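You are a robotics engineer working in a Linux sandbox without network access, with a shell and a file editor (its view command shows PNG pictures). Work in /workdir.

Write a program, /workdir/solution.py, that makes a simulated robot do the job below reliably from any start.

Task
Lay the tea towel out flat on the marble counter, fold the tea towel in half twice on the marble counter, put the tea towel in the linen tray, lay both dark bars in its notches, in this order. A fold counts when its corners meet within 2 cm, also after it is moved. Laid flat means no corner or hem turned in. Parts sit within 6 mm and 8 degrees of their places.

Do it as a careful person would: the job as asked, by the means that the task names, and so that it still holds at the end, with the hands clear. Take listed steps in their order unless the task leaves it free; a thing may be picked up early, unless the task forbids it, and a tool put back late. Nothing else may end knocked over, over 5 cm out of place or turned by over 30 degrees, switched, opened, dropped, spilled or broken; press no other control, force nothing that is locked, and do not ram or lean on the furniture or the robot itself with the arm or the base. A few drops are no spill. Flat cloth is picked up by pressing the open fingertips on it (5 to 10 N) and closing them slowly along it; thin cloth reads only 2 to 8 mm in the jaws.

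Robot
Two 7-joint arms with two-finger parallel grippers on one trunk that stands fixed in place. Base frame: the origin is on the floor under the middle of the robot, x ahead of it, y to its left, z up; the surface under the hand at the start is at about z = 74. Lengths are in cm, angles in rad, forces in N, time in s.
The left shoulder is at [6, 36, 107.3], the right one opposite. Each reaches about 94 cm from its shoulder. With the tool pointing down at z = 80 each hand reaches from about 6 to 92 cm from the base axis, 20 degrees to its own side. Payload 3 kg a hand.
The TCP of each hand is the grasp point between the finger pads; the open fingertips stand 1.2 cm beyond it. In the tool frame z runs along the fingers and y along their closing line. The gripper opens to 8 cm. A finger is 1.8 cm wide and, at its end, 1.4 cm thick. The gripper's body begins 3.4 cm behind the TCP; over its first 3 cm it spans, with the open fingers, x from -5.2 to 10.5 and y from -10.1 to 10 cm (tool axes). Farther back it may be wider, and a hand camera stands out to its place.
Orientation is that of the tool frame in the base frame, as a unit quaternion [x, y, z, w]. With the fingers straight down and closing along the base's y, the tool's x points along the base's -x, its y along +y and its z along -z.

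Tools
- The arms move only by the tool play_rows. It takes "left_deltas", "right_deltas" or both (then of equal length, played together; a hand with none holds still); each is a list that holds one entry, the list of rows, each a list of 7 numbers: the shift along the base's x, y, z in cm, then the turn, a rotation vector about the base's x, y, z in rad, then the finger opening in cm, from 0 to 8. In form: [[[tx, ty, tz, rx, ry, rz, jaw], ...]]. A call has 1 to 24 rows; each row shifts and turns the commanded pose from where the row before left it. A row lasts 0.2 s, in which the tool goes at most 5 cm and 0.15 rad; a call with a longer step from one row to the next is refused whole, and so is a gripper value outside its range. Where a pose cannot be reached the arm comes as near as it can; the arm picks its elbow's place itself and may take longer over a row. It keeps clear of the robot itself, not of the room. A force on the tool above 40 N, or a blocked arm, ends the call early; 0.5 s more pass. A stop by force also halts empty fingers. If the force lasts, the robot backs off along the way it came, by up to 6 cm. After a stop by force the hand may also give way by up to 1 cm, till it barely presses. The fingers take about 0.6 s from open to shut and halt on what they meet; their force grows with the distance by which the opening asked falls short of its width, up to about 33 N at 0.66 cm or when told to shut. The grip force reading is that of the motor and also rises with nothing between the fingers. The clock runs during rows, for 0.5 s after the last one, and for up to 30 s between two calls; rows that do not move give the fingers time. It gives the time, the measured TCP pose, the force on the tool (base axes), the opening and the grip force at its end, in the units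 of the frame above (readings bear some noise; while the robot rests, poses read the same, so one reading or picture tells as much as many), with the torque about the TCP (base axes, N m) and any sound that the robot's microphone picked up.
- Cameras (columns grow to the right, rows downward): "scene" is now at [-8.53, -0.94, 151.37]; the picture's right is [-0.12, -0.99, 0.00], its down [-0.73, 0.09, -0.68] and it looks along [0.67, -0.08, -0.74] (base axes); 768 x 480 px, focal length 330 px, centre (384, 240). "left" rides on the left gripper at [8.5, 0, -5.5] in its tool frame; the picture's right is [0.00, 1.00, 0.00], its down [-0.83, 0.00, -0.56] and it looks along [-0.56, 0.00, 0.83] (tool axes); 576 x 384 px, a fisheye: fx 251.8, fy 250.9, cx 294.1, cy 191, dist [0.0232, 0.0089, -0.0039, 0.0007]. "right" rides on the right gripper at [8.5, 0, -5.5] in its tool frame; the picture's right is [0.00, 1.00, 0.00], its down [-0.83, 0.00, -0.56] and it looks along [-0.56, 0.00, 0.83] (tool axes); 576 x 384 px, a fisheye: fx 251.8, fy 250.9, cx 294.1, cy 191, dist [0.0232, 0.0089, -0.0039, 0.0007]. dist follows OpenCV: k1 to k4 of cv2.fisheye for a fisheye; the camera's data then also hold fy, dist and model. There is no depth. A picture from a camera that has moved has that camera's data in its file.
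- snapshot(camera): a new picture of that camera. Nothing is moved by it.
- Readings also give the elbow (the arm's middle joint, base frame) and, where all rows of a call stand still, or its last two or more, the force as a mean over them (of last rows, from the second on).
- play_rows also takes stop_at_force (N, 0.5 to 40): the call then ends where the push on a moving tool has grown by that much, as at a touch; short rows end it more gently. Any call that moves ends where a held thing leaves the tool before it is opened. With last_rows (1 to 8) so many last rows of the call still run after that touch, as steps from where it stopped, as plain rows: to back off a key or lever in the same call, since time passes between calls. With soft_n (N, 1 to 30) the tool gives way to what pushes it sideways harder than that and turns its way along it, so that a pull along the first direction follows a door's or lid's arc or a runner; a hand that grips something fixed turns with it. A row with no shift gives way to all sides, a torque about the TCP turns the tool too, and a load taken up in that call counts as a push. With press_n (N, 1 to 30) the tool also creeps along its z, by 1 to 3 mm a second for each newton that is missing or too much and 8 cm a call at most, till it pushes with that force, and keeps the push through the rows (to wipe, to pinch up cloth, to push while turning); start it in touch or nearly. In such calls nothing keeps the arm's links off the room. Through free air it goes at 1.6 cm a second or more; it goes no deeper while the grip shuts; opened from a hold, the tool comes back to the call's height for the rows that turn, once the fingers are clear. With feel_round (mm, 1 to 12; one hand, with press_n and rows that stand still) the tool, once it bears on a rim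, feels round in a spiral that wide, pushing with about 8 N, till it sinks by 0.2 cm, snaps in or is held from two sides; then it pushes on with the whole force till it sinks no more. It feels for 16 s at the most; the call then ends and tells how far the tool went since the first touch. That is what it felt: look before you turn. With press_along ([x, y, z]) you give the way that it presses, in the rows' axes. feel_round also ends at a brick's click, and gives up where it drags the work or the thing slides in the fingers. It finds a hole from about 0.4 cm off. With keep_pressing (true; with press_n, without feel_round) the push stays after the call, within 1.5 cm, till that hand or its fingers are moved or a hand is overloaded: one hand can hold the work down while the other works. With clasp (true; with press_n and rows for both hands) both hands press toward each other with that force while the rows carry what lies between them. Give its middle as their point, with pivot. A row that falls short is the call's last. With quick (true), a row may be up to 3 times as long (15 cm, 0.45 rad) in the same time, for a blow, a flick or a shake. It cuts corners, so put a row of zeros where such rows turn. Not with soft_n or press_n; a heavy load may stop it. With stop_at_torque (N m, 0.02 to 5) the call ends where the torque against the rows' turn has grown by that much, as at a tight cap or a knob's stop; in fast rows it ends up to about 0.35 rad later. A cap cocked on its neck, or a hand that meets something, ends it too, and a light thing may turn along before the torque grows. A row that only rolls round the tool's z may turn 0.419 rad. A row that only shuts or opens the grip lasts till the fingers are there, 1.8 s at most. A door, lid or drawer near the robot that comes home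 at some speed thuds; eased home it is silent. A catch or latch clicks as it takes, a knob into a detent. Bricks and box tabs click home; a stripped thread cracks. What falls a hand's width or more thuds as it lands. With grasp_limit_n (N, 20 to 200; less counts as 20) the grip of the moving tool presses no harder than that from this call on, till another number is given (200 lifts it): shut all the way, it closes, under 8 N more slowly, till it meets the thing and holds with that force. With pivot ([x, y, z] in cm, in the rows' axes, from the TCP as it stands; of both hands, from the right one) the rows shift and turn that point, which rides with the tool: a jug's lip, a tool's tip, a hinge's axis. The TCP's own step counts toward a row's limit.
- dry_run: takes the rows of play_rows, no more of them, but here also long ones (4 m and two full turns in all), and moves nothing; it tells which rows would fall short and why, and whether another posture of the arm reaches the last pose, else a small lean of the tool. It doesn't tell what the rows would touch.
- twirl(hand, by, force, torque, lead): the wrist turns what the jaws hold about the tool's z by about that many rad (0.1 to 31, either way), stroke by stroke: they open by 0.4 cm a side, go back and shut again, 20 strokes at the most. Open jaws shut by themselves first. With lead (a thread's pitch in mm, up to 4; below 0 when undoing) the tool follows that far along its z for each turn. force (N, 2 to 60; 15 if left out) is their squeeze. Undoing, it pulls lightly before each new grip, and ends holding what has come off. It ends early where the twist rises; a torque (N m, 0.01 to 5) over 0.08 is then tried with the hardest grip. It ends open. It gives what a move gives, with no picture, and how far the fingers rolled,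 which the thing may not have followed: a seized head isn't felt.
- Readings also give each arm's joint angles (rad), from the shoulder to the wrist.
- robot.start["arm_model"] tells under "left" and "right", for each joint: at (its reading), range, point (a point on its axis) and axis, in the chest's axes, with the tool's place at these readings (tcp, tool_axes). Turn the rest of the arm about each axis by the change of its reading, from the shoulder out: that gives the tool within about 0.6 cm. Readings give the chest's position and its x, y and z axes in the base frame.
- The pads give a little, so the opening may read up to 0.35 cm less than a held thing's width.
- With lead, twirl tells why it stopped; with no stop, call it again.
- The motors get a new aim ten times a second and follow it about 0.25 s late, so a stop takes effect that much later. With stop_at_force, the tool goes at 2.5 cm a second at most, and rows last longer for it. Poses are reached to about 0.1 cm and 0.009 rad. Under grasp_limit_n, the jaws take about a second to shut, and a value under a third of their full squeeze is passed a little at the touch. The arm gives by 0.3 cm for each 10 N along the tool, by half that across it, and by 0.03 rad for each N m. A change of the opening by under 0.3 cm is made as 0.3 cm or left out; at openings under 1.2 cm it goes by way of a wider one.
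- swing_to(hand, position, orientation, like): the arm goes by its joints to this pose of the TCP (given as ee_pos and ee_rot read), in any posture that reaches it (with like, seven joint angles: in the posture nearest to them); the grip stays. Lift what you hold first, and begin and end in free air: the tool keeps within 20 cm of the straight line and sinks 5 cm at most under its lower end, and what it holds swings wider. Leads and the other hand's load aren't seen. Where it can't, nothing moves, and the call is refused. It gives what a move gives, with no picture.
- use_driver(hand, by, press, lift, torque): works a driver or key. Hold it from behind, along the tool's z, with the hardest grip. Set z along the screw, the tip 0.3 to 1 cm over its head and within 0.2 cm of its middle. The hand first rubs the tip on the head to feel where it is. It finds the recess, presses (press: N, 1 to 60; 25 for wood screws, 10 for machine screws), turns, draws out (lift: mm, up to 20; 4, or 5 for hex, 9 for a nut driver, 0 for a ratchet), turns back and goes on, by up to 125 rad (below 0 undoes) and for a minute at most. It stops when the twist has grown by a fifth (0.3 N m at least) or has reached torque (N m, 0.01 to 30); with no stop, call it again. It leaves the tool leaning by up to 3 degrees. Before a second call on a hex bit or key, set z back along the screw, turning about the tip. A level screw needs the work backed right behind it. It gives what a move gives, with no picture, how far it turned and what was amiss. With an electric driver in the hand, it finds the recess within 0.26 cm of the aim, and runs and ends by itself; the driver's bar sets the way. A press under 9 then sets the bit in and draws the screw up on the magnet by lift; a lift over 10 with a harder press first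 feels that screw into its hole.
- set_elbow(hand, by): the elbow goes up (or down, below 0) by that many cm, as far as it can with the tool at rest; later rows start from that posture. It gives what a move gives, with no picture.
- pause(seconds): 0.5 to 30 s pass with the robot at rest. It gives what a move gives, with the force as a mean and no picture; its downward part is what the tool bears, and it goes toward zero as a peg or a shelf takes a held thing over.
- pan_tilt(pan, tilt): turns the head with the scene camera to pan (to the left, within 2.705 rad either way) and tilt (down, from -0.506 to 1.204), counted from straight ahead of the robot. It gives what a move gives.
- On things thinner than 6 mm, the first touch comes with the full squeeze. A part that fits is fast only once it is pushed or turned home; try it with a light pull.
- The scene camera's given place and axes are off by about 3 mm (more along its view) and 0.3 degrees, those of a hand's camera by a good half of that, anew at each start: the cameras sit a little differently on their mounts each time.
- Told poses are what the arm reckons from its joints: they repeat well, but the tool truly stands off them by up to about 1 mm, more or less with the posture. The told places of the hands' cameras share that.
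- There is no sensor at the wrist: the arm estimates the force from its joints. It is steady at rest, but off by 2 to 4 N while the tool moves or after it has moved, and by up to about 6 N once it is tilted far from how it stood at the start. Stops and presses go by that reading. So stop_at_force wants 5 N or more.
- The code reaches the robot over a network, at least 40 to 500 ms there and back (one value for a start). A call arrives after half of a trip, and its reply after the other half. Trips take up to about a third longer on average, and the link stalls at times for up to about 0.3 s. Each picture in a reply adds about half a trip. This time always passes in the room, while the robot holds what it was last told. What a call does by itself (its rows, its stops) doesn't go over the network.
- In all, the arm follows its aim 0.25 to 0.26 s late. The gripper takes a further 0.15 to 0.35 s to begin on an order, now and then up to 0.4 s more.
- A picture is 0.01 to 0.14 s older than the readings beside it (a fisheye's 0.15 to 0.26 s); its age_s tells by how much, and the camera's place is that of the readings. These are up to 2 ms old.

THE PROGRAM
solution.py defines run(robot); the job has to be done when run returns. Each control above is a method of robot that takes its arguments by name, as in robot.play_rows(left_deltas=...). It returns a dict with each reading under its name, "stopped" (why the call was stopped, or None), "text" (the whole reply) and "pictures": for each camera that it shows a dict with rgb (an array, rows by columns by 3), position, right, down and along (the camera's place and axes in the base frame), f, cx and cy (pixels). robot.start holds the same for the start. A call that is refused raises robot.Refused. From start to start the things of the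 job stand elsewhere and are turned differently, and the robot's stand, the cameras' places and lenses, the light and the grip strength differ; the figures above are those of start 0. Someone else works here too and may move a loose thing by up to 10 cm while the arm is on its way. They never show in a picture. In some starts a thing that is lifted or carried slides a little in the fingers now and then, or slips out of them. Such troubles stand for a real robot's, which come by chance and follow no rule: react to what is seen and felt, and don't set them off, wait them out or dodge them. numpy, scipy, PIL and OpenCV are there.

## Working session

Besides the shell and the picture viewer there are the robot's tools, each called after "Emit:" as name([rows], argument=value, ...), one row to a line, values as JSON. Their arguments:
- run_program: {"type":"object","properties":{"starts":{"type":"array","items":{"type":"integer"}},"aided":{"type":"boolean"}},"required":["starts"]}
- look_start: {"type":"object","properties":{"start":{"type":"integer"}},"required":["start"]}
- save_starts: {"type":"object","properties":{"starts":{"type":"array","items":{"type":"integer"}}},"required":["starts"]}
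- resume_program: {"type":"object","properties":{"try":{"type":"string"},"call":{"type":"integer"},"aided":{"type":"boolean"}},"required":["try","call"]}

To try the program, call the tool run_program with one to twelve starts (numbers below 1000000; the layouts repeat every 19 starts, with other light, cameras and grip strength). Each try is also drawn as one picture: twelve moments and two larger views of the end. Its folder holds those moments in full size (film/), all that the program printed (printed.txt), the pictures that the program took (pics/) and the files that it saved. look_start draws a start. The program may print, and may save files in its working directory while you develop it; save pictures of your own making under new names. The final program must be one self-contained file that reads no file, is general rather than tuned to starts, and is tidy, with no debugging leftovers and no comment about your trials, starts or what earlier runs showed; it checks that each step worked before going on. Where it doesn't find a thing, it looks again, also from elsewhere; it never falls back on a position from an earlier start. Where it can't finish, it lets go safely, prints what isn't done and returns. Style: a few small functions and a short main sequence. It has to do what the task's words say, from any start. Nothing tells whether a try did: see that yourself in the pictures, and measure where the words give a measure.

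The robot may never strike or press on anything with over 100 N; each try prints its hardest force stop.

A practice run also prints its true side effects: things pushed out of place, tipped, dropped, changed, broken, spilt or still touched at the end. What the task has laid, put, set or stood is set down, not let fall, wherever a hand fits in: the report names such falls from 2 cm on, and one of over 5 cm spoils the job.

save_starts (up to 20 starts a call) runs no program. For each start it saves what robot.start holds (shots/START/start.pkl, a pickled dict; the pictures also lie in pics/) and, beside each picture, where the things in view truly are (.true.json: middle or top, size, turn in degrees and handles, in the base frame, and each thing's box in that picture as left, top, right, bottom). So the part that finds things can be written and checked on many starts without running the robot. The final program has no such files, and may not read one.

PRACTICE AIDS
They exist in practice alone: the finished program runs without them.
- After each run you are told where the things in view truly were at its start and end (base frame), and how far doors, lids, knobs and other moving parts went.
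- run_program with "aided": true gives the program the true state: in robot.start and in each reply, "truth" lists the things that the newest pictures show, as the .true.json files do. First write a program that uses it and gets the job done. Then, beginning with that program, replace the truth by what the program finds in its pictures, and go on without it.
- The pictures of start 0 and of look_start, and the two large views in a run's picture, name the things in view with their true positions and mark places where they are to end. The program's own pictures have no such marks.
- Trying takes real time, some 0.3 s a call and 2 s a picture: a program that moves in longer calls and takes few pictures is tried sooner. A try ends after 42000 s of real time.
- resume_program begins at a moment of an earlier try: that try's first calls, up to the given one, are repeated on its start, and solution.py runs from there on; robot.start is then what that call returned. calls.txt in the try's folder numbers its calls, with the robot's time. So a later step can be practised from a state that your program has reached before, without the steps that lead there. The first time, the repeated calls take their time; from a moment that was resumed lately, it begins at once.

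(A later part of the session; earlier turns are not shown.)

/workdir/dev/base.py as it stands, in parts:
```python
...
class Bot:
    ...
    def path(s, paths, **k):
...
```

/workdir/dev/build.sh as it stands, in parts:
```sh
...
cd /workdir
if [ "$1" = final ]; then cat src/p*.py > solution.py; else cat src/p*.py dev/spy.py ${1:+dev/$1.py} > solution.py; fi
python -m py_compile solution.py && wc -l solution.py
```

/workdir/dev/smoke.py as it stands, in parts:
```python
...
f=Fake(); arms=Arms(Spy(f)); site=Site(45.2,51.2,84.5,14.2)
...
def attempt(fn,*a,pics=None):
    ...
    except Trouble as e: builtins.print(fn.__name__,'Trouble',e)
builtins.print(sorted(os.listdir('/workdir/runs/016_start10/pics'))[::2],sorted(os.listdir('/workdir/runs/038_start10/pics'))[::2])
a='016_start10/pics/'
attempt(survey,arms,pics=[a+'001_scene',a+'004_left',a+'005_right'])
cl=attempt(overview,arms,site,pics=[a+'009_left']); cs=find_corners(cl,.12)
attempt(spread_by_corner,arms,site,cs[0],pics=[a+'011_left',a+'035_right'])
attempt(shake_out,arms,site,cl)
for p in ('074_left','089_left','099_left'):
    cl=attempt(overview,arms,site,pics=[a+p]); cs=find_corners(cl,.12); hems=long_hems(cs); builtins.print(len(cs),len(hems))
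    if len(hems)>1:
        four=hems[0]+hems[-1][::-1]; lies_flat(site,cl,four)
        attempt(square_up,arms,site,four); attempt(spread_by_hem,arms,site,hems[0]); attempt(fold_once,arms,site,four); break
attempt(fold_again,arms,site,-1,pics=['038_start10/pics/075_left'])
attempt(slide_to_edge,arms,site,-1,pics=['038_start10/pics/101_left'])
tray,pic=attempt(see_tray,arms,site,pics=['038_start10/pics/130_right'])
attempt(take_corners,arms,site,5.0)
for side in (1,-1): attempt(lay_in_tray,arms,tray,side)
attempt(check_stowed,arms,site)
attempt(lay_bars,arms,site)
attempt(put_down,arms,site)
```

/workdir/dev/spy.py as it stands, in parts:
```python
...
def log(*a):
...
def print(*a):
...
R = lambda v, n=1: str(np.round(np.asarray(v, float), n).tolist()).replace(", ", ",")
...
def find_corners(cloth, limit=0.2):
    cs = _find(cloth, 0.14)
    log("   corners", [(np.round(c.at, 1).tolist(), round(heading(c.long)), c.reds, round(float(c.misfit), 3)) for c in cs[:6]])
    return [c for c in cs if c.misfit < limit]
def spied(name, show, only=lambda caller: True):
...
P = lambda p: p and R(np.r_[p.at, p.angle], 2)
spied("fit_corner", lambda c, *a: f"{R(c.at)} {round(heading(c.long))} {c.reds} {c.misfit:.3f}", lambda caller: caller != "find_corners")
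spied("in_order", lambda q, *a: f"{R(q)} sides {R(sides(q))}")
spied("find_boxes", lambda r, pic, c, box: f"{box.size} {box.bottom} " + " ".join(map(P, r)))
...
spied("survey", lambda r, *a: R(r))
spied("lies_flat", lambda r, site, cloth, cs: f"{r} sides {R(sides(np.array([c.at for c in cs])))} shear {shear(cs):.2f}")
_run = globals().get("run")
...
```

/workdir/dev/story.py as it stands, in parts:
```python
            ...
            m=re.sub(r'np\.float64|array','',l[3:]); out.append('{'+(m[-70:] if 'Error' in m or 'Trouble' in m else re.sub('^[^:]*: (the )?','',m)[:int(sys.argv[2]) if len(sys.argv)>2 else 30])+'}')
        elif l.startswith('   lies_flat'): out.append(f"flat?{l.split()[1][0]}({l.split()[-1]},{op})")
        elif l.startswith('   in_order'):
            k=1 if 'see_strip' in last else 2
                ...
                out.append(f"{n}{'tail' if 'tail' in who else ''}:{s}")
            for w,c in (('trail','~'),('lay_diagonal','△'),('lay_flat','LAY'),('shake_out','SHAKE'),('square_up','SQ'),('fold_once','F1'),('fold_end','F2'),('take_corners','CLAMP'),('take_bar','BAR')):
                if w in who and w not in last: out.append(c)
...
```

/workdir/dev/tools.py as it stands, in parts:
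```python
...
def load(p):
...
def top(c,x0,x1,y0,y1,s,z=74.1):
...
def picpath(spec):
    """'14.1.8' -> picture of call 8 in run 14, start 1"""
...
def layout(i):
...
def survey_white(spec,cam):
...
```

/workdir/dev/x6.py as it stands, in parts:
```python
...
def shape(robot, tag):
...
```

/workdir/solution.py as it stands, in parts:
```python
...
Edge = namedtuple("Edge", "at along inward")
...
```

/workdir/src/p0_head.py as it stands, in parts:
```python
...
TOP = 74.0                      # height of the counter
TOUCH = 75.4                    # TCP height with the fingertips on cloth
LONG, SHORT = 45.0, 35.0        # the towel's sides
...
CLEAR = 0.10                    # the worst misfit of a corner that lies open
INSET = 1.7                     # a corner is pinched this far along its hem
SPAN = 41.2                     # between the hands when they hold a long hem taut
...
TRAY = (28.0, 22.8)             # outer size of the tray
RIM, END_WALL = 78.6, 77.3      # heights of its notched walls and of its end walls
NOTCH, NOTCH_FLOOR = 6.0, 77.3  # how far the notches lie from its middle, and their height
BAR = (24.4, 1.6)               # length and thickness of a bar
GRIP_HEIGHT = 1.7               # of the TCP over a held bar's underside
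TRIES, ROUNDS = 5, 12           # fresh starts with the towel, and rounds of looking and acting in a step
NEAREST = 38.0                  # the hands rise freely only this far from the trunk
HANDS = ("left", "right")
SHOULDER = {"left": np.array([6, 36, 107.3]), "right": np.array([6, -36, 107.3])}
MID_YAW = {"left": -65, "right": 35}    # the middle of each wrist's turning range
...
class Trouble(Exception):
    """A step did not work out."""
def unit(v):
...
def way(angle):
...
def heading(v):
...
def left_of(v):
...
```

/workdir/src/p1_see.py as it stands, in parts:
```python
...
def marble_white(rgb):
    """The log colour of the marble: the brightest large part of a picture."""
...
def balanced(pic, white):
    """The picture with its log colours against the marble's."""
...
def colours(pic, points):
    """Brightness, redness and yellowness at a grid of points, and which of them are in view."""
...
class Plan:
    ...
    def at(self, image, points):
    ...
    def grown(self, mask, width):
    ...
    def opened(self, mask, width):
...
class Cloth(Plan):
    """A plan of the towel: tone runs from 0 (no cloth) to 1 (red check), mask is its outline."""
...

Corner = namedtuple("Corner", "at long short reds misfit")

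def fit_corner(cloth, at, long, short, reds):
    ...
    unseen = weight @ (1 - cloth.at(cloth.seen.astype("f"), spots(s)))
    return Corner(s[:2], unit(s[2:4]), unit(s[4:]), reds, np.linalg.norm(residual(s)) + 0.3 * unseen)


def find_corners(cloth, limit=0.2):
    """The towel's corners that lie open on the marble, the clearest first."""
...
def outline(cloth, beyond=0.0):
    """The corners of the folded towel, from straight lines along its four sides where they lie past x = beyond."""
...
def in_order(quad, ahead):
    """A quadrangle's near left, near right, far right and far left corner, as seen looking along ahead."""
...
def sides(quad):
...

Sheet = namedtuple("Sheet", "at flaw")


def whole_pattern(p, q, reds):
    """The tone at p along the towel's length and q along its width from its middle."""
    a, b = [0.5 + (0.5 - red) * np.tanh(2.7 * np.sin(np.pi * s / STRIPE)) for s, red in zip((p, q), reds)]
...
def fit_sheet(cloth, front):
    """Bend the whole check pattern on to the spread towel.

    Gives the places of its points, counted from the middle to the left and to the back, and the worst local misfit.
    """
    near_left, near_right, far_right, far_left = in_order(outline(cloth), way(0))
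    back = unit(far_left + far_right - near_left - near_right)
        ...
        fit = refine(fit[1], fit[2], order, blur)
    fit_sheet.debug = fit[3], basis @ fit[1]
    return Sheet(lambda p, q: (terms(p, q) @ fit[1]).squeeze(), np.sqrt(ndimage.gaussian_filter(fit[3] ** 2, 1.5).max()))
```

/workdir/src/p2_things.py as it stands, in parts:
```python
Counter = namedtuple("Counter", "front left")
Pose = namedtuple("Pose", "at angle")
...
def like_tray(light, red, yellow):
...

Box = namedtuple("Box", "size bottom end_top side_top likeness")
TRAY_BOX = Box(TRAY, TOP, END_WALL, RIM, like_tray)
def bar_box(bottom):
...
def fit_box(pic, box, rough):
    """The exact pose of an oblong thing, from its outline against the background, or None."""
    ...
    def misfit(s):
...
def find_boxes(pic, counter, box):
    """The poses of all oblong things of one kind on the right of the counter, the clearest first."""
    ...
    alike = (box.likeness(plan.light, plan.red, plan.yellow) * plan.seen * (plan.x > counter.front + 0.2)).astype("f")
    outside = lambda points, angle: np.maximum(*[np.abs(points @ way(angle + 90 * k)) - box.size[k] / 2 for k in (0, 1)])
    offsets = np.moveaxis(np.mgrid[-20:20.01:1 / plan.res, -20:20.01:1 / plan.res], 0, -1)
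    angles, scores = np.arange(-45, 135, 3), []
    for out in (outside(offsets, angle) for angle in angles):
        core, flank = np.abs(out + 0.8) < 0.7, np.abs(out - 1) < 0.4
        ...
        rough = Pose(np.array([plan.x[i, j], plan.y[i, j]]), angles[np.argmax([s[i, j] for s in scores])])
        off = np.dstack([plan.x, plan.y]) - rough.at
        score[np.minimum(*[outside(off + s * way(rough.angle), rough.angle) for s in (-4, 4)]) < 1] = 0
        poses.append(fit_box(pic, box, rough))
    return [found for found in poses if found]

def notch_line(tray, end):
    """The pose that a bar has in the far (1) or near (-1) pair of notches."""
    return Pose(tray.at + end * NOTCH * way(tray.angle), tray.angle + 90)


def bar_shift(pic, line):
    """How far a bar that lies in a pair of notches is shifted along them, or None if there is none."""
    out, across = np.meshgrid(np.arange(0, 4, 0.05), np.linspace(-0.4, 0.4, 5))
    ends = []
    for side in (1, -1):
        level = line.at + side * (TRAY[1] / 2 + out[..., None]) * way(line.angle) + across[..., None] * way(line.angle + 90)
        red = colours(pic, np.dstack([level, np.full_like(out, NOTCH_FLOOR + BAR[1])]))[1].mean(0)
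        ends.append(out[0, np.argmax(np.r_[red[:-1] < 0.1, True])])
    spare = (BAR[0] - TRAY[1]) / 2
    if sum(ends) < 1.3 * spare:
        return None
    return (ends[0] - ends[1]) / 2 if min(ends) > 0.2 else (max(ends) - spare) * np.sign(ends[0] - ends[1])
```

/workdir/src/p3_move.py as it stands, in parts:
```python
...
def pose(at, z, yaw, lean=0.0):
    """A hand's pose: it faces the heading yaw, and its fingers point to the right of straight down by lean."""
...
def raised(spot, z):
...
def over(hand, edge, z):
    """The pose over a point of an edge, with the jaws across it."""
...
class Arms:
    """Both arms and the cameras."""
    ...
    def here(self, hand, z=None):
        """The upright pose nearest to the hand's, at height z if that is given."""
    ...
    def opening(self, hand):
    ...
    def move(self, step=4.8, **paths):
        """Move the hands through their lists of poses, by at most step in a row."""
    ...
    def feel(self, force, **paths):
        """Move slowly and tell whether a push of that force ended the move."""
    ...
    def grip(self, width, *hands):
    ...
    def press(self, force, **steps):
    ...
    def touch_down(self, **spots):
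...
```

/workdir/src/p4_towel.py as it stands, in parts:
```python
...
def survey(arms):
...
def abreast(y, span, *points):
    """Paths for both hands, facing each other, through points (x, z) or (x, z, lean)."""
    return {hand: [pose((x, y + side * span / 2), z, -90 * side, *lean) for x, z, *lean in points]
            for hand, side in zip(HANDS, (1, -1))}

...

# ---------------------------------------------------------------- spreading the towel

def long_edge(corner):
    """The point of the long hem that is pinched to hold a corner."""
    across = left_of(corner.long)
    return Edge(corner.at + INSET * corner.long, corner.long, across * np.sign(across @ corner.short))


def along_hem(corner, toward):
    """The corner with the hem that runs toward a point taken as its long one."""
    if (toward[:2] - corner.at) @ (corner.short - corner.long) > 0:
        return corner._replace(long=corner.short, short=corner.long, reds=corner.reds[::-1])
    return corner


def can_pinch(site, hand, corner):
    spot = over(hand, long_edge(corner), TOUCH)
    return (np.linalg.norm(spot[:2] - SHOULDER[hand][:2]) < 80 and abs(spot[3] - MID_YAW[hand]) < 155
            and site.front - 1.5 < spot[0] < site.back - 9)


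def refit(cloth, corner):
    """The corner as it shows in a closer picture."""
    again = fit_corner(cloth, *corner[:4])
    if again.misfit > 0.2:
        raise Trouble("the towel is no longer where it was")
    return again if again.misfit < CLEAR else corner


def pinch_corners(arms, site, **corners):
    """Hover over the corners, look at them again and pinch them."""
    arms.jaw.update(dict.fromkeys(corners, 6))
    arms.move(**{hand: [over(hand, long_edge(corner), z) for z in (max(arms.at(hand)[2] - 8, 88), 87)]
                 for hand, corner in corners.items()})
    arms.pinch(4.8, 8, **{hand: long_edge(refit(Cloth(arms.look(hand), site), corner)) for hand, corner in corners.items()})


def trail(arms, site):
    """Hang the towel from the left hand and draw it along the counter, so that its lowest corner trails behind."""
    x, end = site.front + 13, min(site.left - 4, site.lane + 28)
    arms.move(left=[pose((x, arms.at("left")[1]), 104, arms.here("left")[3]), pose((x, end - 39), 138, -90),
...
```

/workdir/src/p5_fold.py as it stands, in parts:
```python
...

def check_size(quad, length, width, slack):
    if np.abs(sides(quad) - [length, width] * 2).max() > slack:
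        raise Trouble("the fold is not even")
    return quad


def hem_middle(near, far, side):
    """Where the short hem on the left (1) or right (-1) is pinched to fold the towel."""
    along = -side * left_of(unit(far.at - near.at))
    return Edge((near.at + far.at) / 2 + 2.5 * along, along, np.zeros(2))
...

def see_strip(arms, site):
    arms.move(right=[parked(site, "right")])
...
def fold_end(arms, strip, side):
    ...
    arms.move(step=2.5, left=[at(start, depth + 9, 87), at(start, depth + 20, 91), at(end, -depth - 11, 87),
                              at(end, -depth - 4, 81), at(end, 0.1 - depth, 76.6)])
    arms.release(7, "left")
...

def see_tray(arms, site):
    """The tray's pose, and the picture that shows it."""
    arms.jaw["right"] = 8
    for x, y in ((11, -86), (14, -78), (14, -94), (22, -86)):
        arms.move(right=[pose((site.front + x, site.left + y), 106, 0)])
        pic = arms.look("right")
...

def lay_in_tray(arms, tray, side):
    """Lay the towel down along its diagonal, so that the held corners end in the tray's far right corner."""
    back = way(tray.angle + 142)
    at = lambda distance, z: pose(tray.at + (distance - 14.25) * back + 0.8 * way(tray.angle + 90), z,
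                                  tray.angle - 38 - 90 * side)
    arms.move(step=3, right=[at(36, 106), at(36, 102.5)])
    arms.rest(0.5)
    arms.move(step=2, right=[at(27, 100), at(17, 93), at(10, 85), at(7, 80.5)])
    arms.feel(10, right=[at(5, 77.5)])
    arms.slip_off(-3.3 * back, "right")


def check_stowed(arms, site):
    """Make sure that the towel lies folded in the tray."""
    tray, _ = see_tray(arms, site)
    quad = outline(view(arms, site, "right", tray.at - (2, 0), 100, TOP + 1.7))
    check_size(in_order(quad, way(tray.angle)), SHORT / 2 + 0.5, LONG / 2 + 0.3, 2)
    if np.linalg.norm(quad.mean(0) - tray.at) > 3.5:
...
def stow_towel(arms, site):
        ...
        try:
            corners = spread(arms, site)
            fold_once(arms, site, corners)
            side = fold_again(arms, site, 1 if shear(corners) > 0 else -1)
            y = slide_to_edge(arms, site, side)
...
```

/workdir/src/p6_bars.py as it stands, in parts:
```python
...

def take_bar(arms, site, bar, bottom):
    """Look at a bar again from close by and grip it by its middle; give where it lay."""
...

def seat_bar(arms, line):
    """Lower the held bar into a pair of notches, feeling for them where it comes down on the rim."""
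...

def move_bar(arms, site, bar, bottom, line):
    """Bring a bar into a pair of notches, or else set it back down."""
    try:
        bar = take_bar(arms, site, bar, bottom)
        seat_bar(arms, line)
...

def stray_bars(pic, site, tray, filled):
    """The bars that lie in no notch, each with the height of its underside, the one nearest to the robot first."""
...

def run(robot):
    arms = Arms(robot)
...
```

```bash
cd /workdir && cat > dev/t_bar.py <<'E'
import sys,time;sys.path.insert(0,'/workdir/dev')
from tools import *
exec(''.join(open(f).read() for f in sorted(glob.glob('/workdir/src/p[012]*.py'))))
def truthB(spec):
    r,s,c=map(int,spec.split('.')); B=Y=None; seen=False
    for l in open(f'/workdir/runs/{r:03d}_start{s}/log.txt'):
        if l[0].isdigit():
            if seen: break
            seen=int(l.split()[0])==c
        if l.startswith('      B'): B=[eval(x) for x in l.split()[1:]]
        if l.startswith('      Y'): Y=eval(l.split()[1])
    return B,Y
specs=sys.argv[1:]
if len(specs)==1 and '.' not in specs[0]:
    specs=[f"{specs[0]}.{d.split('start')[1]}.{l.split()[0]}" for d in sorted(glob.glob(f'runs/{int(specs[0]):03d}_start*')) for l in open(d+'/log.txt') if 'lay_bars>see_tray>look' in l]
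for spec in specs:
    s=int(spec.split('.')[1]); F,cy=layout(s); path=picpath(spec); c=load(path); pic=balanced(c,marble_white(survey_white(spec,'right')))
    trays=find_boxes(pic,Counter(F,cy+50.5),TRAY_BOX); B,Y=truthB(spec)
    if not trays: print(spec,'no tray'); continue
    out=[]
    for end in (1,-1):
        line=notch_line(trays[0],end); sh=bar_shift(pic,line)
        t=[(round(float((np.array(b[:2])-Y[:2])@way(Y[3]+180)),2),b[2]) for b in B if b[2]>76 and abs(b[0]-line.at[0])<2]
        out.append(f'{sh if sh is None else round(sh,2)} vs {t}')
    print(spec,(trays[0].at-Y[:2]).round(2),round(trays[0].angle-Y[3]-90,1),out)
E
python - <<'E'
s=open('/workdir/src/p2_things.py').read()
a=s.index('def bar_shift')
s=s[:a]+'''def bar_shift(pic, line):
    """How far a bar that lies in a pair of notches is shifted along them, or None if there is none."""
    along, across = np.arange(-18, 18, 0.05), np.linspace(-0.35, 0.35, 5)
    level = line.at + np.multiply.outer(along, way(line.angle)) + np.multiply.outer(across, way(line.angle + 90))[:, None]
    light, red = [c.mean(0) for c in colours(pic, np.dstack([level, np.full(level.shape[:2], NOTCH_FLOOR + BAR[1])]))[:2]]
    middle = np.abs(along) < 7
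    if np.mean(((red > 0.15) & (red < 0.5) & (light + red < -0.2))[middle]) < 0.85:
        return None
    unlike = np.minimum(np.hypot(light - np.median(light[middle]), 2 * (red - np.median(red[middle]))), 0.8)
    edges = np.gradient(ndimage.gaussian_filter1d(unlike, 4))
    shifts = along[np.abs(along) < 5]
    return shifts[np.argmax(np.interp(shifts + BAR[0] / 2, along, edges) - np.interp(shifts - BAR[0] / 2, along, edges))]
'''
s=s.replace('''Box = namedtuple("Box"''','''def outside(points, oblong, size):
    """How far points lie outside an oblong of the given pose and size."""
    return np.maximum(*[np.abs((points - oblong.at) @ way(oblong.angle + 90 * k)) - size[k] / 2 for k in (0, 1)])


Box = namedtuple("Box"''')
s=s.replace('''    outside = lambda points, angle: np.maximum(*[np.abs(points @ way(angle + 90 * k)) - box.size[k] / 2 for k in (0, 1)])
''','')
s=s.replace('''for out in (outside(offsets, angle) for angle in angles):''','''for out in (outside(offsets, Pose(0, angle), box.size) for angle in angles):''')
s=s.replace('''        off = np.dstack([plan.x, plan.y]) - rough.at
        score[np.minimum(*[outside(off + s * way(rough.angle), rough.angle) for s in (-4, 4)]) < 1] = 0
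''','''        score[outside(np.dstack([plan.x, plan.y]), rough, np.add(box.size, (8, 0))) < 1] = 0
''')
open('/workdir/src/p2_things.py','w').write(s)
E
time python dev/t_bar.py 42 | grep -v "'None vs \[\]', 'None vs \[\]'"
```

```text
42.0.155 [ 0.04 -0.21] 0.1 ['0.55 vs [(0.2, 78.0)]', 'None vs []']
42.0.163 [-0.03 -0.18] 0.1 ['0.6 vs [(0.2, 78.0)]', 'None vs []']
42.0.171 [-0.   -0.18] 0.1 ['0.0 vs [(0.2, 78.0)]', 'None vs []']
42.0.179 [ 0.04 -0.17] 0.2 ['0.7 vs [(0.2, 78.0)]', 'None vs []']
42.1.260 [ 0.02 -0.38] -0.2 ['0.05 vs [(-0.3, 78.0)]', 'None vs []']
42.1.271 [ 0.16 -0.27] 0.1 ['0.0 vs [(-0.3, 78.0)]', '0.1 vs [(-0.2, 78.0)]']
42.10.283 [-0.07  0.04] -0.0 ['0.7 vs [(0.3, 78.0)]', 'None vs []']
42.10.293 [-0.03  0.06] 0.0 ['0.7 vs [(0.3, 78.0)]', 'None vs []']
42.10.301 [ 0.21 -0.  ] -0.1 ['0.4 vs [(0.3, 78.0)]', 'None vs []']
42.10.311 [0.05 0.05] 0.0 ['-0.1 vs [(-0.2, 78.0)]', 'None vs []']
42.11.150 [-0.07 -0.13] 0.3 ['0.05 vs [(0.1, 78.0)]', 'None vs []']
42.11.161 [-0.09 -0.12] 0.5 ['0.1 vs [(0.1, 78.0)]', '0.45 vs [(0.3, 78.0)]']
42.14.181 [-0.17 -0.  ] -0.0 ['-0.2 vs [(0.1, 78.0)]', 'None vs []']
42.14.210 [-0.2   0.01] -0.0 ['-0.25 vs [(0.1, 78.0)]', 'None vs []']
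42.14.239 [-0.17  0.02] 0.0 ['-0.2 vs [(0.1, 78.0)]', 'None vs []']
42.15.190 [ 0.11 -0.02] 0.3 ['0.45 vs [(0.2, 78.0)]', 'None vs []']
42.15.201 [0.05 0.  ] 0.2 ['0.55 vs [(0.2, 78.0)]', '0.3 vs [(0.1, 78.0)]']
42.2.137 [-0.34 -0.13] 0.1 ['0.95 vs [(0.7, 78.0)]', 'None vs []']
42.2.148 [-0.27 -0.01] 0.2 ['0.15 vs [(-0.1, 78.0)]', 'None vs []']
42.2.160 [-0.25 -0.  ] 0.5 ['0.1 vs [(-0.1, 78.0)]', '0.75 vs [(0.6, 78.0)]']
42.2.171 [-0.23  0.03] 0.1 ['0.1 vs [(-0.1, 78.0)]', '0.0 vs [(-0.1, 78.0)]']
42.4.168 [ 0.09 -0.23] 0.0 ['0.25 vs [(-0.1, 78.0)]', 'None vs []']
42.4.176 [ 0.1 -0.2] -0.0 ['-0.4 vs [(-0.1, 78.0)]', 'None vs []']
42.6.211 [-0.18 -0.06] -0.1 ['-0.2 vs [(0.0, 78.0)]', 'None vs []']
42.6.240 [-0.01  0.03] 0.3 ['0.0 vs [(0.0, 78.0)]', 'None vs []']
42.6.251 [-0.21  0.03] 0.2 ['-0.2 vs [(0.0, 78.0)]', '0.55 vs [(0.3, 78.0)]']
real	0m15.120s
user	0m15.026s
sys	0m0.127s
```

```bash
cd /workdir && python - <<'E'
s=open('/workdir/src/p2_things.py').read()
a=s.index('def bar_shift')
s=s[:a]+'''def profile(pic, line, along, z, aside=0.0):
    """Brightness, redness and yellowness along a level line."""
    across = np.multiply.outer(aside + np.linspace(-0.35, 0.35, 5), way(line.angle + 90))
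    level = line.at + np.multiply.outer(along, way(line.angle)) + across[:, None]
    return np.mean(colours(pic, np.dstack([level, np.full(level.shape[:2], z)]))[:3], 1)


def bar_lies_in(pic, line):
    light, red, _ = profile(pic, line, np.arange(-7, 7, 0.1), NOTCH_FLOOR + BAR[1])
    return np.mean((red > 0.15) & (red < 0.5) & (light + red < -0.2)) > 0.85


def bar_shift(pic, line):
    """How far the middle of a bar in its notches lies from the middle between the tray's walls."""
    along, shifts = np.arange(-18, 18, 0.05), np.arange(-5, 5, 0.05)

    def middle(inside, length):
        steps = np.gradient(ndimage.gaussian_filter1d(inside, 4))
        return shifts[np.argmax(np.interp(shifts - length / 2, along, steps) - np.interp(shifts + length / 2, along, steps))]

    seen = profile(pic, line, along, NOTCH_FLOOR + BAR[1])
    light, red, _ = seen - np.median(seen[:, np.abs(along) < 7], 1, keepdims=True)
    walls = sum(like_tray(*profile(pic, line, along, RIM, aside)) for aside in (-2.5, 2.5))
    return middle(-np.minimum(np.hypot(light, 2 * red), 0.8), BAR[0]) - middle(walls, TRAY[1])
'''
open('/workdir/src/p2_things.py','w').write(s)
s=open('/workdir/dev/t_bar.py').read().replace("sh=bar_shift(pic,line)","sh=bar_shift(pic,line) if bar_lies_in(pic,line) else None"); open('/workdir/dev/t_bar.py','w').write(s)

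# ---- sheet
s=open('/workdir/src/p1_see.py').read()
s=s.replace('''



Sheet = namedtuple("Sheet", "at flaw")''','''

def check_size(quad, length, width, slack):
    if np.abs(sides(quad) - [length, width] * 2).max() > slack:
        raise Trouble("the towel is out of shape")
    return quad


Sheet = namedtuple("Sheet", "at misfit flaw")''')
s=s.replace('''    Gives the places of its points, counted from the middle to the left and to the back, and the worst local misfit.
    """
    near_left, near_right, far_right, far_left = in_order(outline(cloth), way(0))''','''    Gives the places of its points, counted from the middle to the left and to the back, and the mean and worst misfit.
    """
    near_left, near_right, far_right, far_left = check_size(in_order(outline(cloth), way(0)), LONG, SHORT, 7)''')
s=s.replace('''    fit_sheet.debug = fit[3], basis @ fit[1]
    return Sheet(lambda p, q: (terms(p, q) @ fit[1]).squeeze(), np.sqrt(ndimage.gaussian_filter(fit[3] ** 2, 1.5).max()))''','''    misfit, shape, _, error = fit
    return Sheet(lambda p, q: (terms(p, q) @ shape).squeeze(), misfit, np.sqrt(ndimage.gaussian_filter(error ** 2, 1.5).max()))


def sheet_corners(sheet, inset=0.0):
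    """The near left, near right, far right and far left corner, or the points so far inside of both hems."""
    return sheet.at(np.array([1, -1, -1, 1]) * (LONG / 2 - inset), np.array([-1, -1, 1, 1]) * (SHORT / 2 - inset))


def unevenness(sheet):
    """The worst sign of a crease, a turned-in corner or a turned-in hem: below 1 on a towel that lies flat."""
    quad = sheet_corners(sheet)
    tips = 6 * np.sqrt(2) - np.linalg.norm(quad - sheet_corners(sheet, 6), axis=1)
    return max(sheet.flaw / 0.26, tips.max() / 0.85, np.max([LONG, SHORT] * 2 - sides(quad)) / 1.0)''')
open('/workdir/src/p1_see.py','w').write(s)
s=open('/workdir/dev/t_sheet.py').read()
s=s.replace("exec(''.join(open(f).read() for f in sorted(glob.glob('/workdir/src/p[012]*.py'))))","exec(''.join(open(f).read() for f in sorted(glob.glob('/workdir/src/p[012]*.py'))).replace('    misfit, shape, _, error = fit','    misfit, shape, _, error = fit; fit_sheet.debug = error, basis @ shape'))")
open('/workdir/dev/t_sheet.py','w').write(s)
E
python dev/t_bar.py 42 | grep -v "'None vs \[\]', 'None vs \[\]'" | cut -d' ' -f1,4- 
```

```text
42.0.155 -0.21] 0.1 ['0.55 vs [(0.2, 78.0)]', 'None vs []']
42.0.163 0.1 ['0.55 vs [(0.2, 78.0)]', 'None vs []']
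42.0.171  -0.18] 0.1 ['0.0 vs [(0.2, 78.0)]', 'None vs []']
42.0.179 -0.17] 0.2 ['0.7 vs [(0.2, 78.0)]', 'None vs []']
42.1.260 -0.38] -0.2 ['0.1 vs [(-0.3, 78.0)]', 'None vs []']
42.1.271 -0.27] 0.1 ['0.05 vs [(-0.3, 78.0)]', '0.1 vs [(-0.2, 78.0)]']
42.10.283 0.04] -0.0 ['0.7 vs [(0.3, 78.0)]', 'None vs []']
42.10.293 0.06] 0.0 ['0.7 vs [(0.3, 78.0)]', 'None vs []']
42.10.301 -0.  ] -0.1 ['0.4 vs [(0.3, 78.0)]', 'None vs []']
42.10.311 0.0 ['-0.05 vs [(-0.2, 78.0)]', 'None vs []']
42.11.150 0.3 ['0.05 vs [(0.1, 78.0)]', 'None vs []']
42.11.161 0.5 ['0.15 vs [(0.1, 78.0)]', '0.45 vs [(0.3, 78.0)]']
42.14.181  ] -0.0 ['-0.2 vs [(0.1, 78.0)]', 'None vs []']
42.14.210  0.01] -0.0 ['-0.25 vs [(0.1, 78.0)]', 'None vs []']
42.14.239 0.02] 0.0 ['-0.2 vs [(0.1, 78.0)]', 'None vs []']
42.15.190 -0.02] 0.3 ['0.45 vs [(0.2, 78.0)]', 'None vs []']
42.15.201  ] 0.2 ['0.55 vs [(0.2, 78.0)]', '0.3 vs [(0.1, 78.0)]']
42.2.137 0.1 ['0.95 vs [(0.7, 78.0)]', 'None vs []']
42.2.148 0.2 ['0.2 vs [(-0.1, 78.0)]', 'None vs []']
42.2.160  ] 0.5 ['0.15 vs [(-0.1, 78.0)]', '0.75 vs [(0.6, 78.0)]']
42.2.171 0.03] 0.1 ['0.2 vs [(-0.1, 78.0)]', '0.1 vs [(-0.1, 78.0)]']
42.4.168 -0.23] 0.0 ['0.3 vs [(-0.1, 78.0)]', 'None vs []']
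42.4.176 -0.2] -0.0 ['-0.4 vs [(-0.1, 78.0)]', 'None vs []']
42.6.211 -0.1 ['-0.2 vs [(0.0, 78.0)]', 'None vs []']
42.6.240 0.03] 0.3 ['0.05 vs [(0.0, 78.0)]', 'None vs []']
42.6.251 0.03] 0.2 ['-0.15 vs [(0.0, 78.0)]', '0.5 vs [(0.3, 78.0)]']
```

```bash
cd /workdir && python - <<'E'
s=open('src/p4_towel.py').read()
s=s.replace('''    return {hand: [pose((x, y + side * span / 2), z, -90 * side, *lean) for x, z, *lean in points]
            for hand, side in zip(HANDS, (1, -1))}''','''    return {hand: [pose((x, y + side * span / 2), z, -90 * side, -side * sum(lean)) for x, z, *lean in points]
            for hand, side in zip(HANDS, (1, -1))}''')
a=s.index('# ---------------------------------------------------------------- spreading the towel')
s=s[:a]+'''# ---------------------------------------------------------------- spreading the towel

def long_edge(corner):
    """The point of the long hem that is pinched to hold a corner."""
    across = left_of(corner.long)
    return Edge(corner.at + INSET * corner.long, corner.long, across * np.sign(across @ corner.short))


def handed(corner, hand):
    """The corner with that hem taken as its long one which the hand would hold at the front of the flat towel."""
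    if (left_of(corner.long) @ corner.short > 0) == (hand == "left"):
        return corner
    return corner._replace(long=corner.short, short=corner.long)


def can_pinch(site, hand, corner):
    spot = over(hand, long_edge(handed(corner, hand)), TOUCH)
    return (np.linalg.norm(spot[:2] - SHOULDER[hand][:2]) < 80 and abs(spot[3] - MID_YAW[hand]) < 155
            and site.front - 1.5 < spot[0] < site.back - 9)


def draw_in(arms, site, hand, corner):
    """Slide a corner inward if it lies so near the counter's edge that a finger would miss the top."""
    edge = long_edge(corner)
    lack = site.front + 0.3 - (edge.at - 2 * edge.inward)[0]
    if lack < 0:
        return corner
    x, y = corner.at + 5 * unit(corner.long + corner.short)
    spot, slide = pose((max(x, site.front + 2), y), TOUCH, 0), (lack + 1.5) * way(0)
    arms.jaw[hand] = 0
    arms.move(**{hand: [raised(spot, 88)]})
    arms.touch_down(**{hand: spot})
    arms.press(4, **{hand: [[*slide / 6, 0, 0, 0, 0, 0]] * 6})
    arms.rise(hand)
    return corner._replace(at=corner.at + slide)


def pinch_corners(arms, site, **corners):
    """Hover over the corners and pinch them if they lie open in a close picture; tell whether they did."""
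    corners = {hand: draw_in(arms, site, hand, handed(corner, hand)) for hand, corner in corners.items()}
    arms.jaw.update(dict.fromkeys(corners, 6))
    arms.move(**{hand: [over(hand, long_edge(corner), z) for z in (max(arms.at(hand)[2] - 8, 88), 87)]
                 for hand, corner in corners.items()})
    edges = {}
    for hand, corner in corners.items():
        again = [handed(c, hand) for c in find_corners(Cloth(arms.look(hand), site), CLEAR + 0.01)]
        again = [c for c in again if np.linalg.norm(c.at - corner.at) < 3 and c.long @ corner.long > 0.8]
        if not again:
            return False
        edges[hand] = long_edge(again[0])
    arms.pinch(4.8, 8, **edges)
    return True


def trail(arms, site, height=101):
    """Hang the towel from the left hand and draw it along the counter, so that its lowest corner trails behind."""
    x, end = site.front + 13, min(site.left - 4, site.lane + 28)
    arms.move(left=[pose((x, arms.at("left")[1]), 104, arms.here("left")[3]), pose((x, end - 39), 138, -90),
                    pose((x, end - 54), 136, -90)], right=[parked(site, "right")] * 3)
    arms.rest(1)
    arms.move(step=3, left=[pose((x, end - 50), 132, -90), pose((x, end - 21), height + 21, -90), pose((x, end), height, -90)])


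def take_tail(arms, site):
    """Pinch the end of the trailing towel with the right hand, and give the least length of cloth between the hands."""
    held = arms.at("left")
    cloth = view(arms, site, "right", (site.front + 11, held[1] - 42), 102)
    points = cloth.points(cloth.opened(cloth.mask, 2))
    depth = points[:, 1] - points[:, 1].min()
    if held[1] - points[:, 1].min() < 24:
        raise Trouble("the towel does not trail")
    tips = [c for c in find_corners(cloth, CLEAR) if c.at[1] < points[:, 1].min() + 3 and can_pinch(site, "right", c)]
    if not (tips and pinch_corners(arms, site, right=tips[0])):
        arms.pinch(7, 8, right=Edge(points[np.abs(depth - 3) < 1].mean(0) - 3 * way(90), way(0), way(90)))
    return np.linalg.norm(held - arms.at("right"))


def lay_diagonal(arms, site, span):
    """Stretch the towel, held by opposite corners, and lay it as a triangle whose free corners point at the robot."""
    y = min(site.lane + 29, site.left - 5) - 25
    near, far = max(site.front + 1, NEAREST - 2), min(site.front + 28, site.back - 8)
    arms.rise("right", z=82)
    arms.move(**abreast(y, np.clip(span, 30, 46), (site.front + 10, 108), (near, 106)))
    arms.feel(8, **abreast(y, 52, (near, 106)))
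    span = arms.at("left")[1] - arms.at("right")[1] - 0.5
    arms.move(step=2.5, **abreast(y, span, (near + 1, 103), (near + 13, 98), (far, 81)))
    arms.release(4, "right")


def pinch_mate(arms, site):
    """Pinch the triangle's free corner that shares a long hem with the one in the left hand, if it lies open."""
    held = arms.at("left")[:2]
    for corner in find_corners(view(arms, site, "right", (site.front + 9, held[1] - 36), 101), CLEAR):
        hem = held - corner.at
        if (SHORT + 0.5 < np.linalg.norm(hem) < LONG + 1 and hem[0] > 7
                and unit(hem) @ handed(corner, "right").long > 0.8 and can_pinch(site, "right", corner)):
            return pinch_corners(arms, site, right=corner)
    return False


def lay_flat(arms, site):
    """Hang the towel by its long hem and lay it down toward the robot."""
    arms.rise(*HANDS, z=84)
    arms.move(**abreast(site.lane, 35, (site.front + 14, 115)))
    arms.feel(10, **abreast(site.lane, SPAN, (site.front + 14, 115)))
    span = arms.at("left")[1] - arms.at("right")[1]
    if span < 38:
        raise Trouble("the hands hold no long hem")
    x = np.clip(site.back + 2.5, site.front + 37.5, site.front + 42)
    arms.move(step=3, **abreast(site.lane, span, (x, 113, 10), (x, 110.5, 10)))
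    arms.rest(1.5)
    let_down(arms, site, span, x)


def let_down(arms, site, span, x):
    arms.move(step=3.5, **abreast(site.lane, span, (x - 8, 105.5, 10), (x - 33, 79.5), (x - 35, 76.2)))
    arms.slip_off(4.5 * way(180), *HANDS)


def spread_by_hem(arms, site, sheet):
    """Lay a nearly flat towel down anew by its two near corners, if they lie open."""
    quad, inner = sheet_corners(sheet), sheet_corners(sheet, 4)
    hem = [Corner(at, way(heading(to - at) - 45), way(heading(to - at) + 45), 0) for at, to in zip(quad, inner)][:2]
    if abs(quad[0, 0] - quad[1, 0]) > 15 or not pinch_corners(arms, site, **dict(zip(HANDS, hem))):
        return False
    lay_flat(arms, site)
    return True


def spread_by_corner(arms, site, cloth):
    """From a corner that lies open, get the one opposite, then the other end of its long hem, and lay the towel down."""
    corners = [c for c in find_corners(cloth, CLEAR + 0.02) if can_pinch(site, "left", c)]
    corners.sort(key=lambda c: c.misfit + 0.02 * (handed(c, "left") is not c))
    if not any(pinch_corners(arms, site, left=corner) for corner in corners[:3]):
        return False
    for _ in range(3):
        trail(arms, site)
        lay_diagonal(arms, site, take_tail(arms, site))
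        if pinch_mate(arms, site):
            lay_flat(arms, site)
            return True
    raise Trouble("the second corner does not show")


def shake_out(arms, site):
    """Pinch the towel anywhere, let it hang and draw it out lengthwise in its place."""
    cloth = overview(arms, site)
    points = cloth.points(~cloth.grown(~cloth.mask, 7) & (cloth.x > site.front + 4) & (cloth.x < site.back - 9))
    if not len(points):
        raise Trouble("the towel is out of reach")
    at = points[np.random.default_rng().integers(len(points))]
    hand = "left" if at[1] > site.lane - 20 else "right"
    arms.move(**{other: [pose(at, 100, 0) if other == hand else parked(site, other)] for other in HANDS})
    arms.pinch(6, 8, **{hand: Edge(at, way(0), np.zeros(2))})
    arms.rise(hand, z=122)
    if hand == "left":
        trail(arms, site, 81)
    put_down(arms, site)


def in_place(site, sheet):
    quad = sheet_corners(sheet)
    return np.abs(quad.mean(0) - (site.front + 19, site.lane)).max() < 6 and abs(quad[0, 0] - quad[1, 0]) < 6


def spread(arms, site):
    """Lay the towel out flat, and give how it lies."""
    relays = 0
    for done in range(ROUNDS):
        cloth, sheet = overview(arms, site), None
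        with suppress(Trouble):
            sheet = fit_sheet(cloth, site.front)
        if sheet and in_place(site, sheet) and unevenness(sheet) < 1 + 0.04 * done:
            return sheet
        try:
            if sheet and sheet.misfit < 0.09 and relays < 2 and spread_by_hem(arms, site, sheet):
                relays += 1
            elif spread_by_corner(arms, site, cloth):
                relays = 0
            else:
                shake_out(arms, site)
        except Trouble as trouble:
            print("Spreading the towel again:", trouble)
            put_down(arms, site)
    raise Trouble("the towel is not laid flat")
'''
open('src/p4_towel.py','w').write(s)

s=open('src/p1_see.py').read()
s=s.replace('Corner = namedtuple("Corner", "at long short reds misfit")','Corner = namedtuple("Corner", "at long short misfit")')
s=s.replace('unit(s[4:]), reds, np.linalg.norm','unit(s[4:]), np.linalg.norm')
s=s.replace('def find_corners(cloth, limit=0.2):','def find_corners(cloth, limit):')
open('src/p1_see.py','w').write(s)

s=open('src/p5_fold.py').read()
a=s.index('def check_size'); b=s.index('def see_strip')
s=s[:a]+'''def fold_once(arms, site, sheet):
    """Lift the towel by the middles of its short hems and lay it down doubled, with the open edge to the robot."""
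    edges = {}
    for hand, side in zip(HANDS, (1, -1)):
        at, behind = sheet.at([side * (LONG / 2 - 2.5)] * 2, [-0.45, 4])
        edges[hand] = Edge(at, -side * left_of(unit(behind - at)), np.zeros(2))
    arms.jaw.update(left=4.8, right=4.8)
    arms.move(**{hand: [over(hand, edge, 92)] for hand, edge in edges.items()})
    arms.pinch(4.8, 7, **edges)
    left, right = arms.at("left"), arms.at("right")
    span, x = np.linalg.norm(left - right), max(site.front - 2, NEAREST - 2)
    arms.move(step=3, **abreast(site.lane, span, ((left[0] + right[0]) / 2, 94), (x, 94)))
    arms.rest(1)
    arms.move(step=2.5, **abreast(site.lane, span, (x + 5, 90.5), (x + 13, 87.5), (x + 19, 83), (x + 23, 76.8)))
    arms.release(6, *HANDS)


'''+s[b:]
s=s.replace("at(end, 0.1 - depth, 76.6)","at(end, -0.35 - depth, 76.6)")
a=s.index('def lay_in_tray'); b=s.index('def check_stowed')
s=s[:a]+'''def lay_in_tray(arms, tray, side):
    """Lay the towel down along its diagonal, so that the held corners end in a near corner of the tray."""
    toward = tray.angle - 38 * side
    at = lambda distance, z, lean=0: pose(tray.at + (distance - 14.5) * way(toward), z, toward + 90, lean)
    arms.move(step=3, right=[at(30, 105.5)])
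    arms.rest(1)
    arms.move(step=2, right=[at(29, 102), at(26, 99.5), at(17, 93), at(10, 85)])
    end_lay(arms, at)


def end_lay(arms, at):
    arms.move(step=2, right=[at(6, 80.5)])
    arms.feel(10, right=[at(3.5, 77.5)])
    arms.release(4, "right")


'''+s[b:]
s=s.replace('''            corners = spread(arms, site)
            fold_once(arms, site, corners)
            side = fold_again(arms, site, 1 if shear(corners) > 0 else -1)''','''            sheet = spread(arms, site)
            fold_once(arms, site, sheet)
            side = fold_again(arms, site, slant(sheet))''')
s=s.replace('''def see_strip''','''def slant(sheet):
    """Whether the far hem lies to the left (1) or to the right (-1) of the near one."""
    near_left, near_right, far_right, far_left = sheet_corners(sheet)
    return 1 if np.linalg.norm(near_right - far_left) > np.linalg.norm(near_left - far_right) else -1


def see_strip''')
open('src/p5_fold.py','w').write(s)

s=open('src/p6_bars.py').read()
a=s.index('def take_bar'); b=s.index('def seat_bar')
s=s[:a]+'''def draw_clear(arms, bar):
    """Slide a bar to the left, out of a gap that is too narrow for the fingers."""
    arms.jaw["right"] = 0
    arms.move(right=[over_bar(bar, 88)])
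    arms.touch_down(right=over_bar(bar, TOUCH))
    arms.press(5, right=[[0, 1.5, 0, 0, 0, 0, 0]] * 10)
    arms.rise("right")


def take_bar(arms, bar, bottom):
    """Look at a bar again from close by, grip it by its middle and lift it; give where it lay."""
    arms.jaw["right"] = 3.1
    if bottom == TOP:
        arms.move(right=[pose(bar.at + 4 * way(bar.angle - 90), 88, bar.angle - 90)])
        bar = fit_box(arms.look("right"), bar_box(bottom), bar)
        if not bar:
            raise Trouble("the bar is no longer where it was")
    spot = over_bar(bar, bottom + GRIP_HEIGHT)
    arms.move(right=[raised(spot, 86), raised(spot, max(79.5, spot[2] + 3))])
    if arms.feel(10, right=[spot]) and arms.at("right")[2] > spot[2] + 0.6:
        raise Trouble("something is in the fingers' way")
    arms.grip(0, "right")
    if abs(arms.opening("right") - BAR[1]) > 0.4:
        raise Trouble("the grip missed the bar")
    arms.move(step=2.5, right=[raised(spot, 83)])
    return bar


'''+s[b:]
s=s.replace("def move_bar(arms, site, bar, bottom, line):","def move_bar(arms, bar, bottom, line):").replace("bar = take_bar(arms, site, bar, bottom)","bar = take_bar(arms, bar, bottom)")
a=s.index('def stray_bars'); b=s.index('def run(')
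s=s[:a]+'''def fetch_bar(arms, site, pic, tray, line):
    """Bring a bar that lies in no notch toward the given ones: one that fell into the tray, or the nearest loose one."""
    filled = [notches for notches in notch_lines(tray) if bar_lies_in(pic, notches)]
    for bar in find_boxes(pic, site, bar_box(NOTCH_FLOOR)):
        if outside(bar.at, tray, TRAY) < 0 and all(np.linalg.norm(bar.at - notches.at) > 3 for notches in filled):
            return move_bar(arms, bar, NOTCH_FLOOR - 0.3, line)
    loose = [bar for bar in find_boxes(pic, site, bar_box(TOP)) if outside(bar.at, tray, TRAY) > 0
             and all(abs((bar.at - notches.at) @ way(tray.angle)) > 5 for notches in filled)]
    if not loose:
        raise Trouble("a bar does not show")
    bar, *others = sorted(loose, key=lambda bar: bar.at[0])
    if outside(bar.at, tray, TRAY) < 3.9 or any(outside(bar.at, other, BAR) < 3 for other in others):
        return draw_clear(arms, bar)
    return move_bar(arms, bar, TOP, line)


def sits_well(arms, line):
    """Look at a bar in its notches from close by, and shift it if it is off their middle."""
    arms.move(right=[pose(line.at + 3 * way(line.angle - 90), 90, line.angle - 90)])
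    shift = bar_shift(arms.look("right"), line)
    if abs(shift) > 0.45:
        move_bar(arms, line._replace(at=line.at + shift * way(line.angle)), NOTCH_FLOOR, line)
    return abs(shift) <= 0.45


def lay_bars(arms, site):
    """Lay a bar in each pair of notches, looking after each one."""
    for done in range(ROUNDS):
        tray, pic = see_tray(arms, site, done)
        empty = [line for line in notch_lines(tray) if not bar_lies_in(pic, line)]
        try:
            if empty:
                fetch_bar(arms, site, pic, tray, empty[0])
            elif all(sits_well(arms, line) for line in notch_lines(tray)):
                return
        except Trouble as trouble:
            print("Looking at the bars again:", trouble)
    raise Trouble("the bars are not both in their notches")


'''+s[b:]
open('src/p6_bars.py','w').write(s)

s=open('src/p5_fold.py').read()
s=s.replace('''def see_tray(arms, site):
    """The tray's pose, and the picture that shows it."""
    arms.jaw["right"] = 8
    for x, y in ((11, -86), (14, -78), (14, -94), (22, -86)):
''','''def see_tray(arms, site, looks=0):
    """The tray's pose and the picture that shows it, from other places after many looks."""
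    arms.jaw["right"] = 8
    for x, y in np.roll([(11, -86), (11, -78), (11, -94), (20, -86)], -max(looks - 4, 0), 0):
''')
open('src/p5_fold.py','w').write(s)
s=open('src/p2_things.py').read()
s=s.replace('''def notch_line(tray, end):
    """The pose that a bar has in the far (1) or near (-1) pair of notches."""
    return Pose(tray.at + end * NOTCH * way(tray.angle), tray.angle + 90)''','''def notch_lines(tray):
    """The poses that bars have in the far and in the near pair of notches."""
    return [Pose(tray.at + end * NOTCH * way(tray.angle), tray.angle + 90) for end in (1, -1)]''')
open('src/p2_things.py','w').write(s)
s=open('src/p0_head.py').read().replace("GRIP_HEIGHT = 1.7 ","GRIP_HEIGHT = 1.5 "); open('src/p0_head.py','w').write(s)
s=open('dev/t_bar.py').read().replace("for end in (1,-1):\n        line=notch_line(trays[0],end); ","for line in notch_lines(trays[0]):\n        "); open('dev/t_bar.py','w').write(s)

s=open('dev/spy.py').read()
s=s.replace("round(heading(c.long)), c.reds, round","round(heading(c.long)), round(heading(c.short)), round")
s=s.replace('''spied("fit_corner", lambda c, *a: f"{R(c.at)} {round(heading(c.long))} {c.reds} {c.misfit:.3f}", lambda caller: caller != "find_corners")\n''','')
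a=s.index('spied("lies_flat"'); b=s.index('_run = ')
s=s[:a]+'''spied("fit_sheet", lambda r, *a: f"U {unevenness(r):.2f} std {r.misfit:.3f} flaw {r.flaw:.2f} tips {R(8.49 - np.linalg.norm(sheet_corners(r) - sheet_corners(r, 6), axis=1))} sides {R(sides(sheet_corners(r)))} quad {R(sheet_corners(r))}")
'''+s[b:]
open('dev/spy.py','w').write(s)
s=open('dev/story.py').read()
s=s.replace('''elif l.startswith('   lies_flat'): out.append(f"flat?{l.split()[1][0]}({l.split()[-1]},{op})")''','''elif l.startswith('   fit_sheet'): out.append(f"U{l.split()[2]}@{n}({op})")
        elif l.startswith('   variant'): out.append('v'+l.split()[1])
        elif l.startswith('   bar_shift'): out.append('shift'+l.split()[1])''')
s=s.replace("elif l.startswith('   in_order'):","elif l.startswith('   in_order') and 'overview' not in last:").replace("('square_up','SQ')","('draw_in','DRAW'),('draw_clear','DRAG')")
open('dev/story.py','w').write(s)
E
cat > dev/f2.py <<'E'


TRIES, ROUNDS = 1, 7
lays = [START]
def let_down(arms, site, span, x):
    v = "ABCD"[lays[0] % 4]; lays[0] += 1
    log("   variant", v)
    go = lambda *p: arms.move(step=3.5, **abreast(site.lane, span, (x - 8, 105.5, 10), *p))
    if v == "A": go((x - 33, 79.5), (x - 35, 76.2)); arms.slip_off(4.5 * way(180), *HANDS)
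    if v == "B": go((x - 33, 79.5), (x - 35, 77.8)); arms.release(5, *HANDS)
    if v == "C": go((x - 33.5, 79.8)); arms.release(5, *HANDS)
    if v == "D": go((x - 33, 79.5), (x - 35.5, 76.2)); arms.release(6, *HANDS)
def end_lay(arms, at):
    v = START % 3
    log("   variant", "T%d" % v)
    if v == 0: arms.move(step=2, right=[at(6, 80.5)]); arms.feel(10, right=[at(3.3, 77.5)])
    if v == 1: arms.move(step=2, right=[at(6.5, 82, 15)]); arms.feel(10, right=[at(3.8, 79.4, 20)])
    if v == 2: arms.move(step=2, right=[at(7, 83.5, 25)]); arms.feel(10, right=[at(4.3, 81.2, 30)])
    arms.grip(4, "right")
    arms.rise("right")
_spread = spread
def spread(arms, site):
    sheet = _spread(arms, site)
    while lays[0] - START < 3 and spread_by_hem(arms, site, sheet): sheet = _spread(arms, site)
    return sheet
def trial(robot):
    global ROUNDS
    arms = Arms(robot)
    site = survey(arms)
    try: stow_towel(arms, site)
    except Trouble as trouble: print("Not done:", trouble)
    ROUNDS = 6
    arms.move(left=[parked(site, "left")])
    try: lay_bars(arms, site)
    except Trouble as trouble: print("Not done:", trouble)
E
python - <<'E'
s=open('/workdir/dev/smoke.py').read()
a=s.index("builtins.print(sorted(os.listdir")
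s=s[:a]+'''a='016_start10/pics/'
attempt(survey,arms,pics=[a+'001_scene',a+'004_left',a+'005_right'])
cl=attempt(overview,arms,site,pics=[a+'009_left'])
attempt(spread_by_corner,arms,site,cl,pics=[a+'011_left',a+'035_right'])
attempt(shake_out,arms,site,pics=[a+'009_left'])
attempt(draw_in,arms,site,'left',Corner(np.array([45.,30]),way(-90),way(0),0))
attempt(lay_diagonal,arms,site,40.); attempt(pinch_mate,arms,site,pics=[a+'035_right'])
for k in range(4): attempt(lay_flat,arms,site)
for p in ('099_left',):
    cl=attempt(overview,arms,site,pics=[a+p]); sh=attempt(fit_sheet,cl,site.front)
    if sh:
        builtins.print(unevenness(sh),in_place(site,sh),slant(sh))
        attempt(spread_by_hem,arms,site,sh); attempt(fold_once,arms,site,sh)
attempt(fold_again,arms,site,-1,pics=['038_start10/pics/075_left'])
attempt(slide_to_edge,arms,site,-1,pics=['038_start10/pics/101_left'])
tray,pic=attempt(see_tray,arms,site,pics=['038_start10/pics/130_right'])
attempt(take_corners,arms,site,5.0)
for START,side in enumerate((1,-1,1)): attempt(lay_in_tray,arms,tray,side)
attempt(check_stowed,arms,site)
ROUNDS=1; f.hold=1.55
attempt(lay_bars,arms,site); attempt(sits_well,arms,notch_lines(tray)[0]); attempt(draw_clear,arms,Pose(np.array([50.,-30]),90))
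attempt(put_down,arms,site)
'''
open('/workdir/dev/smoke.py','w').write(s)
E
dev/build.sh f2 && time python dev/smoke.py; grep -c . /tmp/log.txt; grep "\*\*\|fit_sheet" /tmp/log.txt
```

```text
1232 solution.py
g ok Site(front=45.5, left=51.25, back=np.float64(83.0589732744497), lane=np.float64(17.25))
overview ok <__main__.Cloth object at 0x7f60807af380>
spread_by_corner Trouble the second corner does not show
shake_out ok None
draw_in ok Corner(at=array([49., 30.]), long=array([ 6.123234e-17, -1.000000e+00]), short=array([1., 0.]), misf
lay_diagonal ok None
pinch_mate ok False
lay_flat ok None
lay_flat ok None
lay_flat ok None
lay_flat ok None
overview ok <__main__.Cloth object at 0x7f60926c23f0>
g Trouble the towel is out of shape
fold_again Trouble the towel is out of shape
slide_to_edge Trouble the towel is out of shape
see_tray ok (Pose(at=array([ 73.50537568, -36.91443626]), angle=np.float64(0.018074355195960075)), {'position': 
take_corners ok None
lay_in_tray ok None
lay_in_tray ok None
lay_in_tray ok None
check_stowed Trouble the towel is out of shape
lay_bars Trouble the bars are not both in their notches
sits_well ok False
draw_clear ok None
put_down ok None
233
** Laying a bar again: the bar does not find the notches
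** Laying a bar again: the bar does not find the notches
real	0m21.238s
user	0m20.933s
sys	0m0.464s
```

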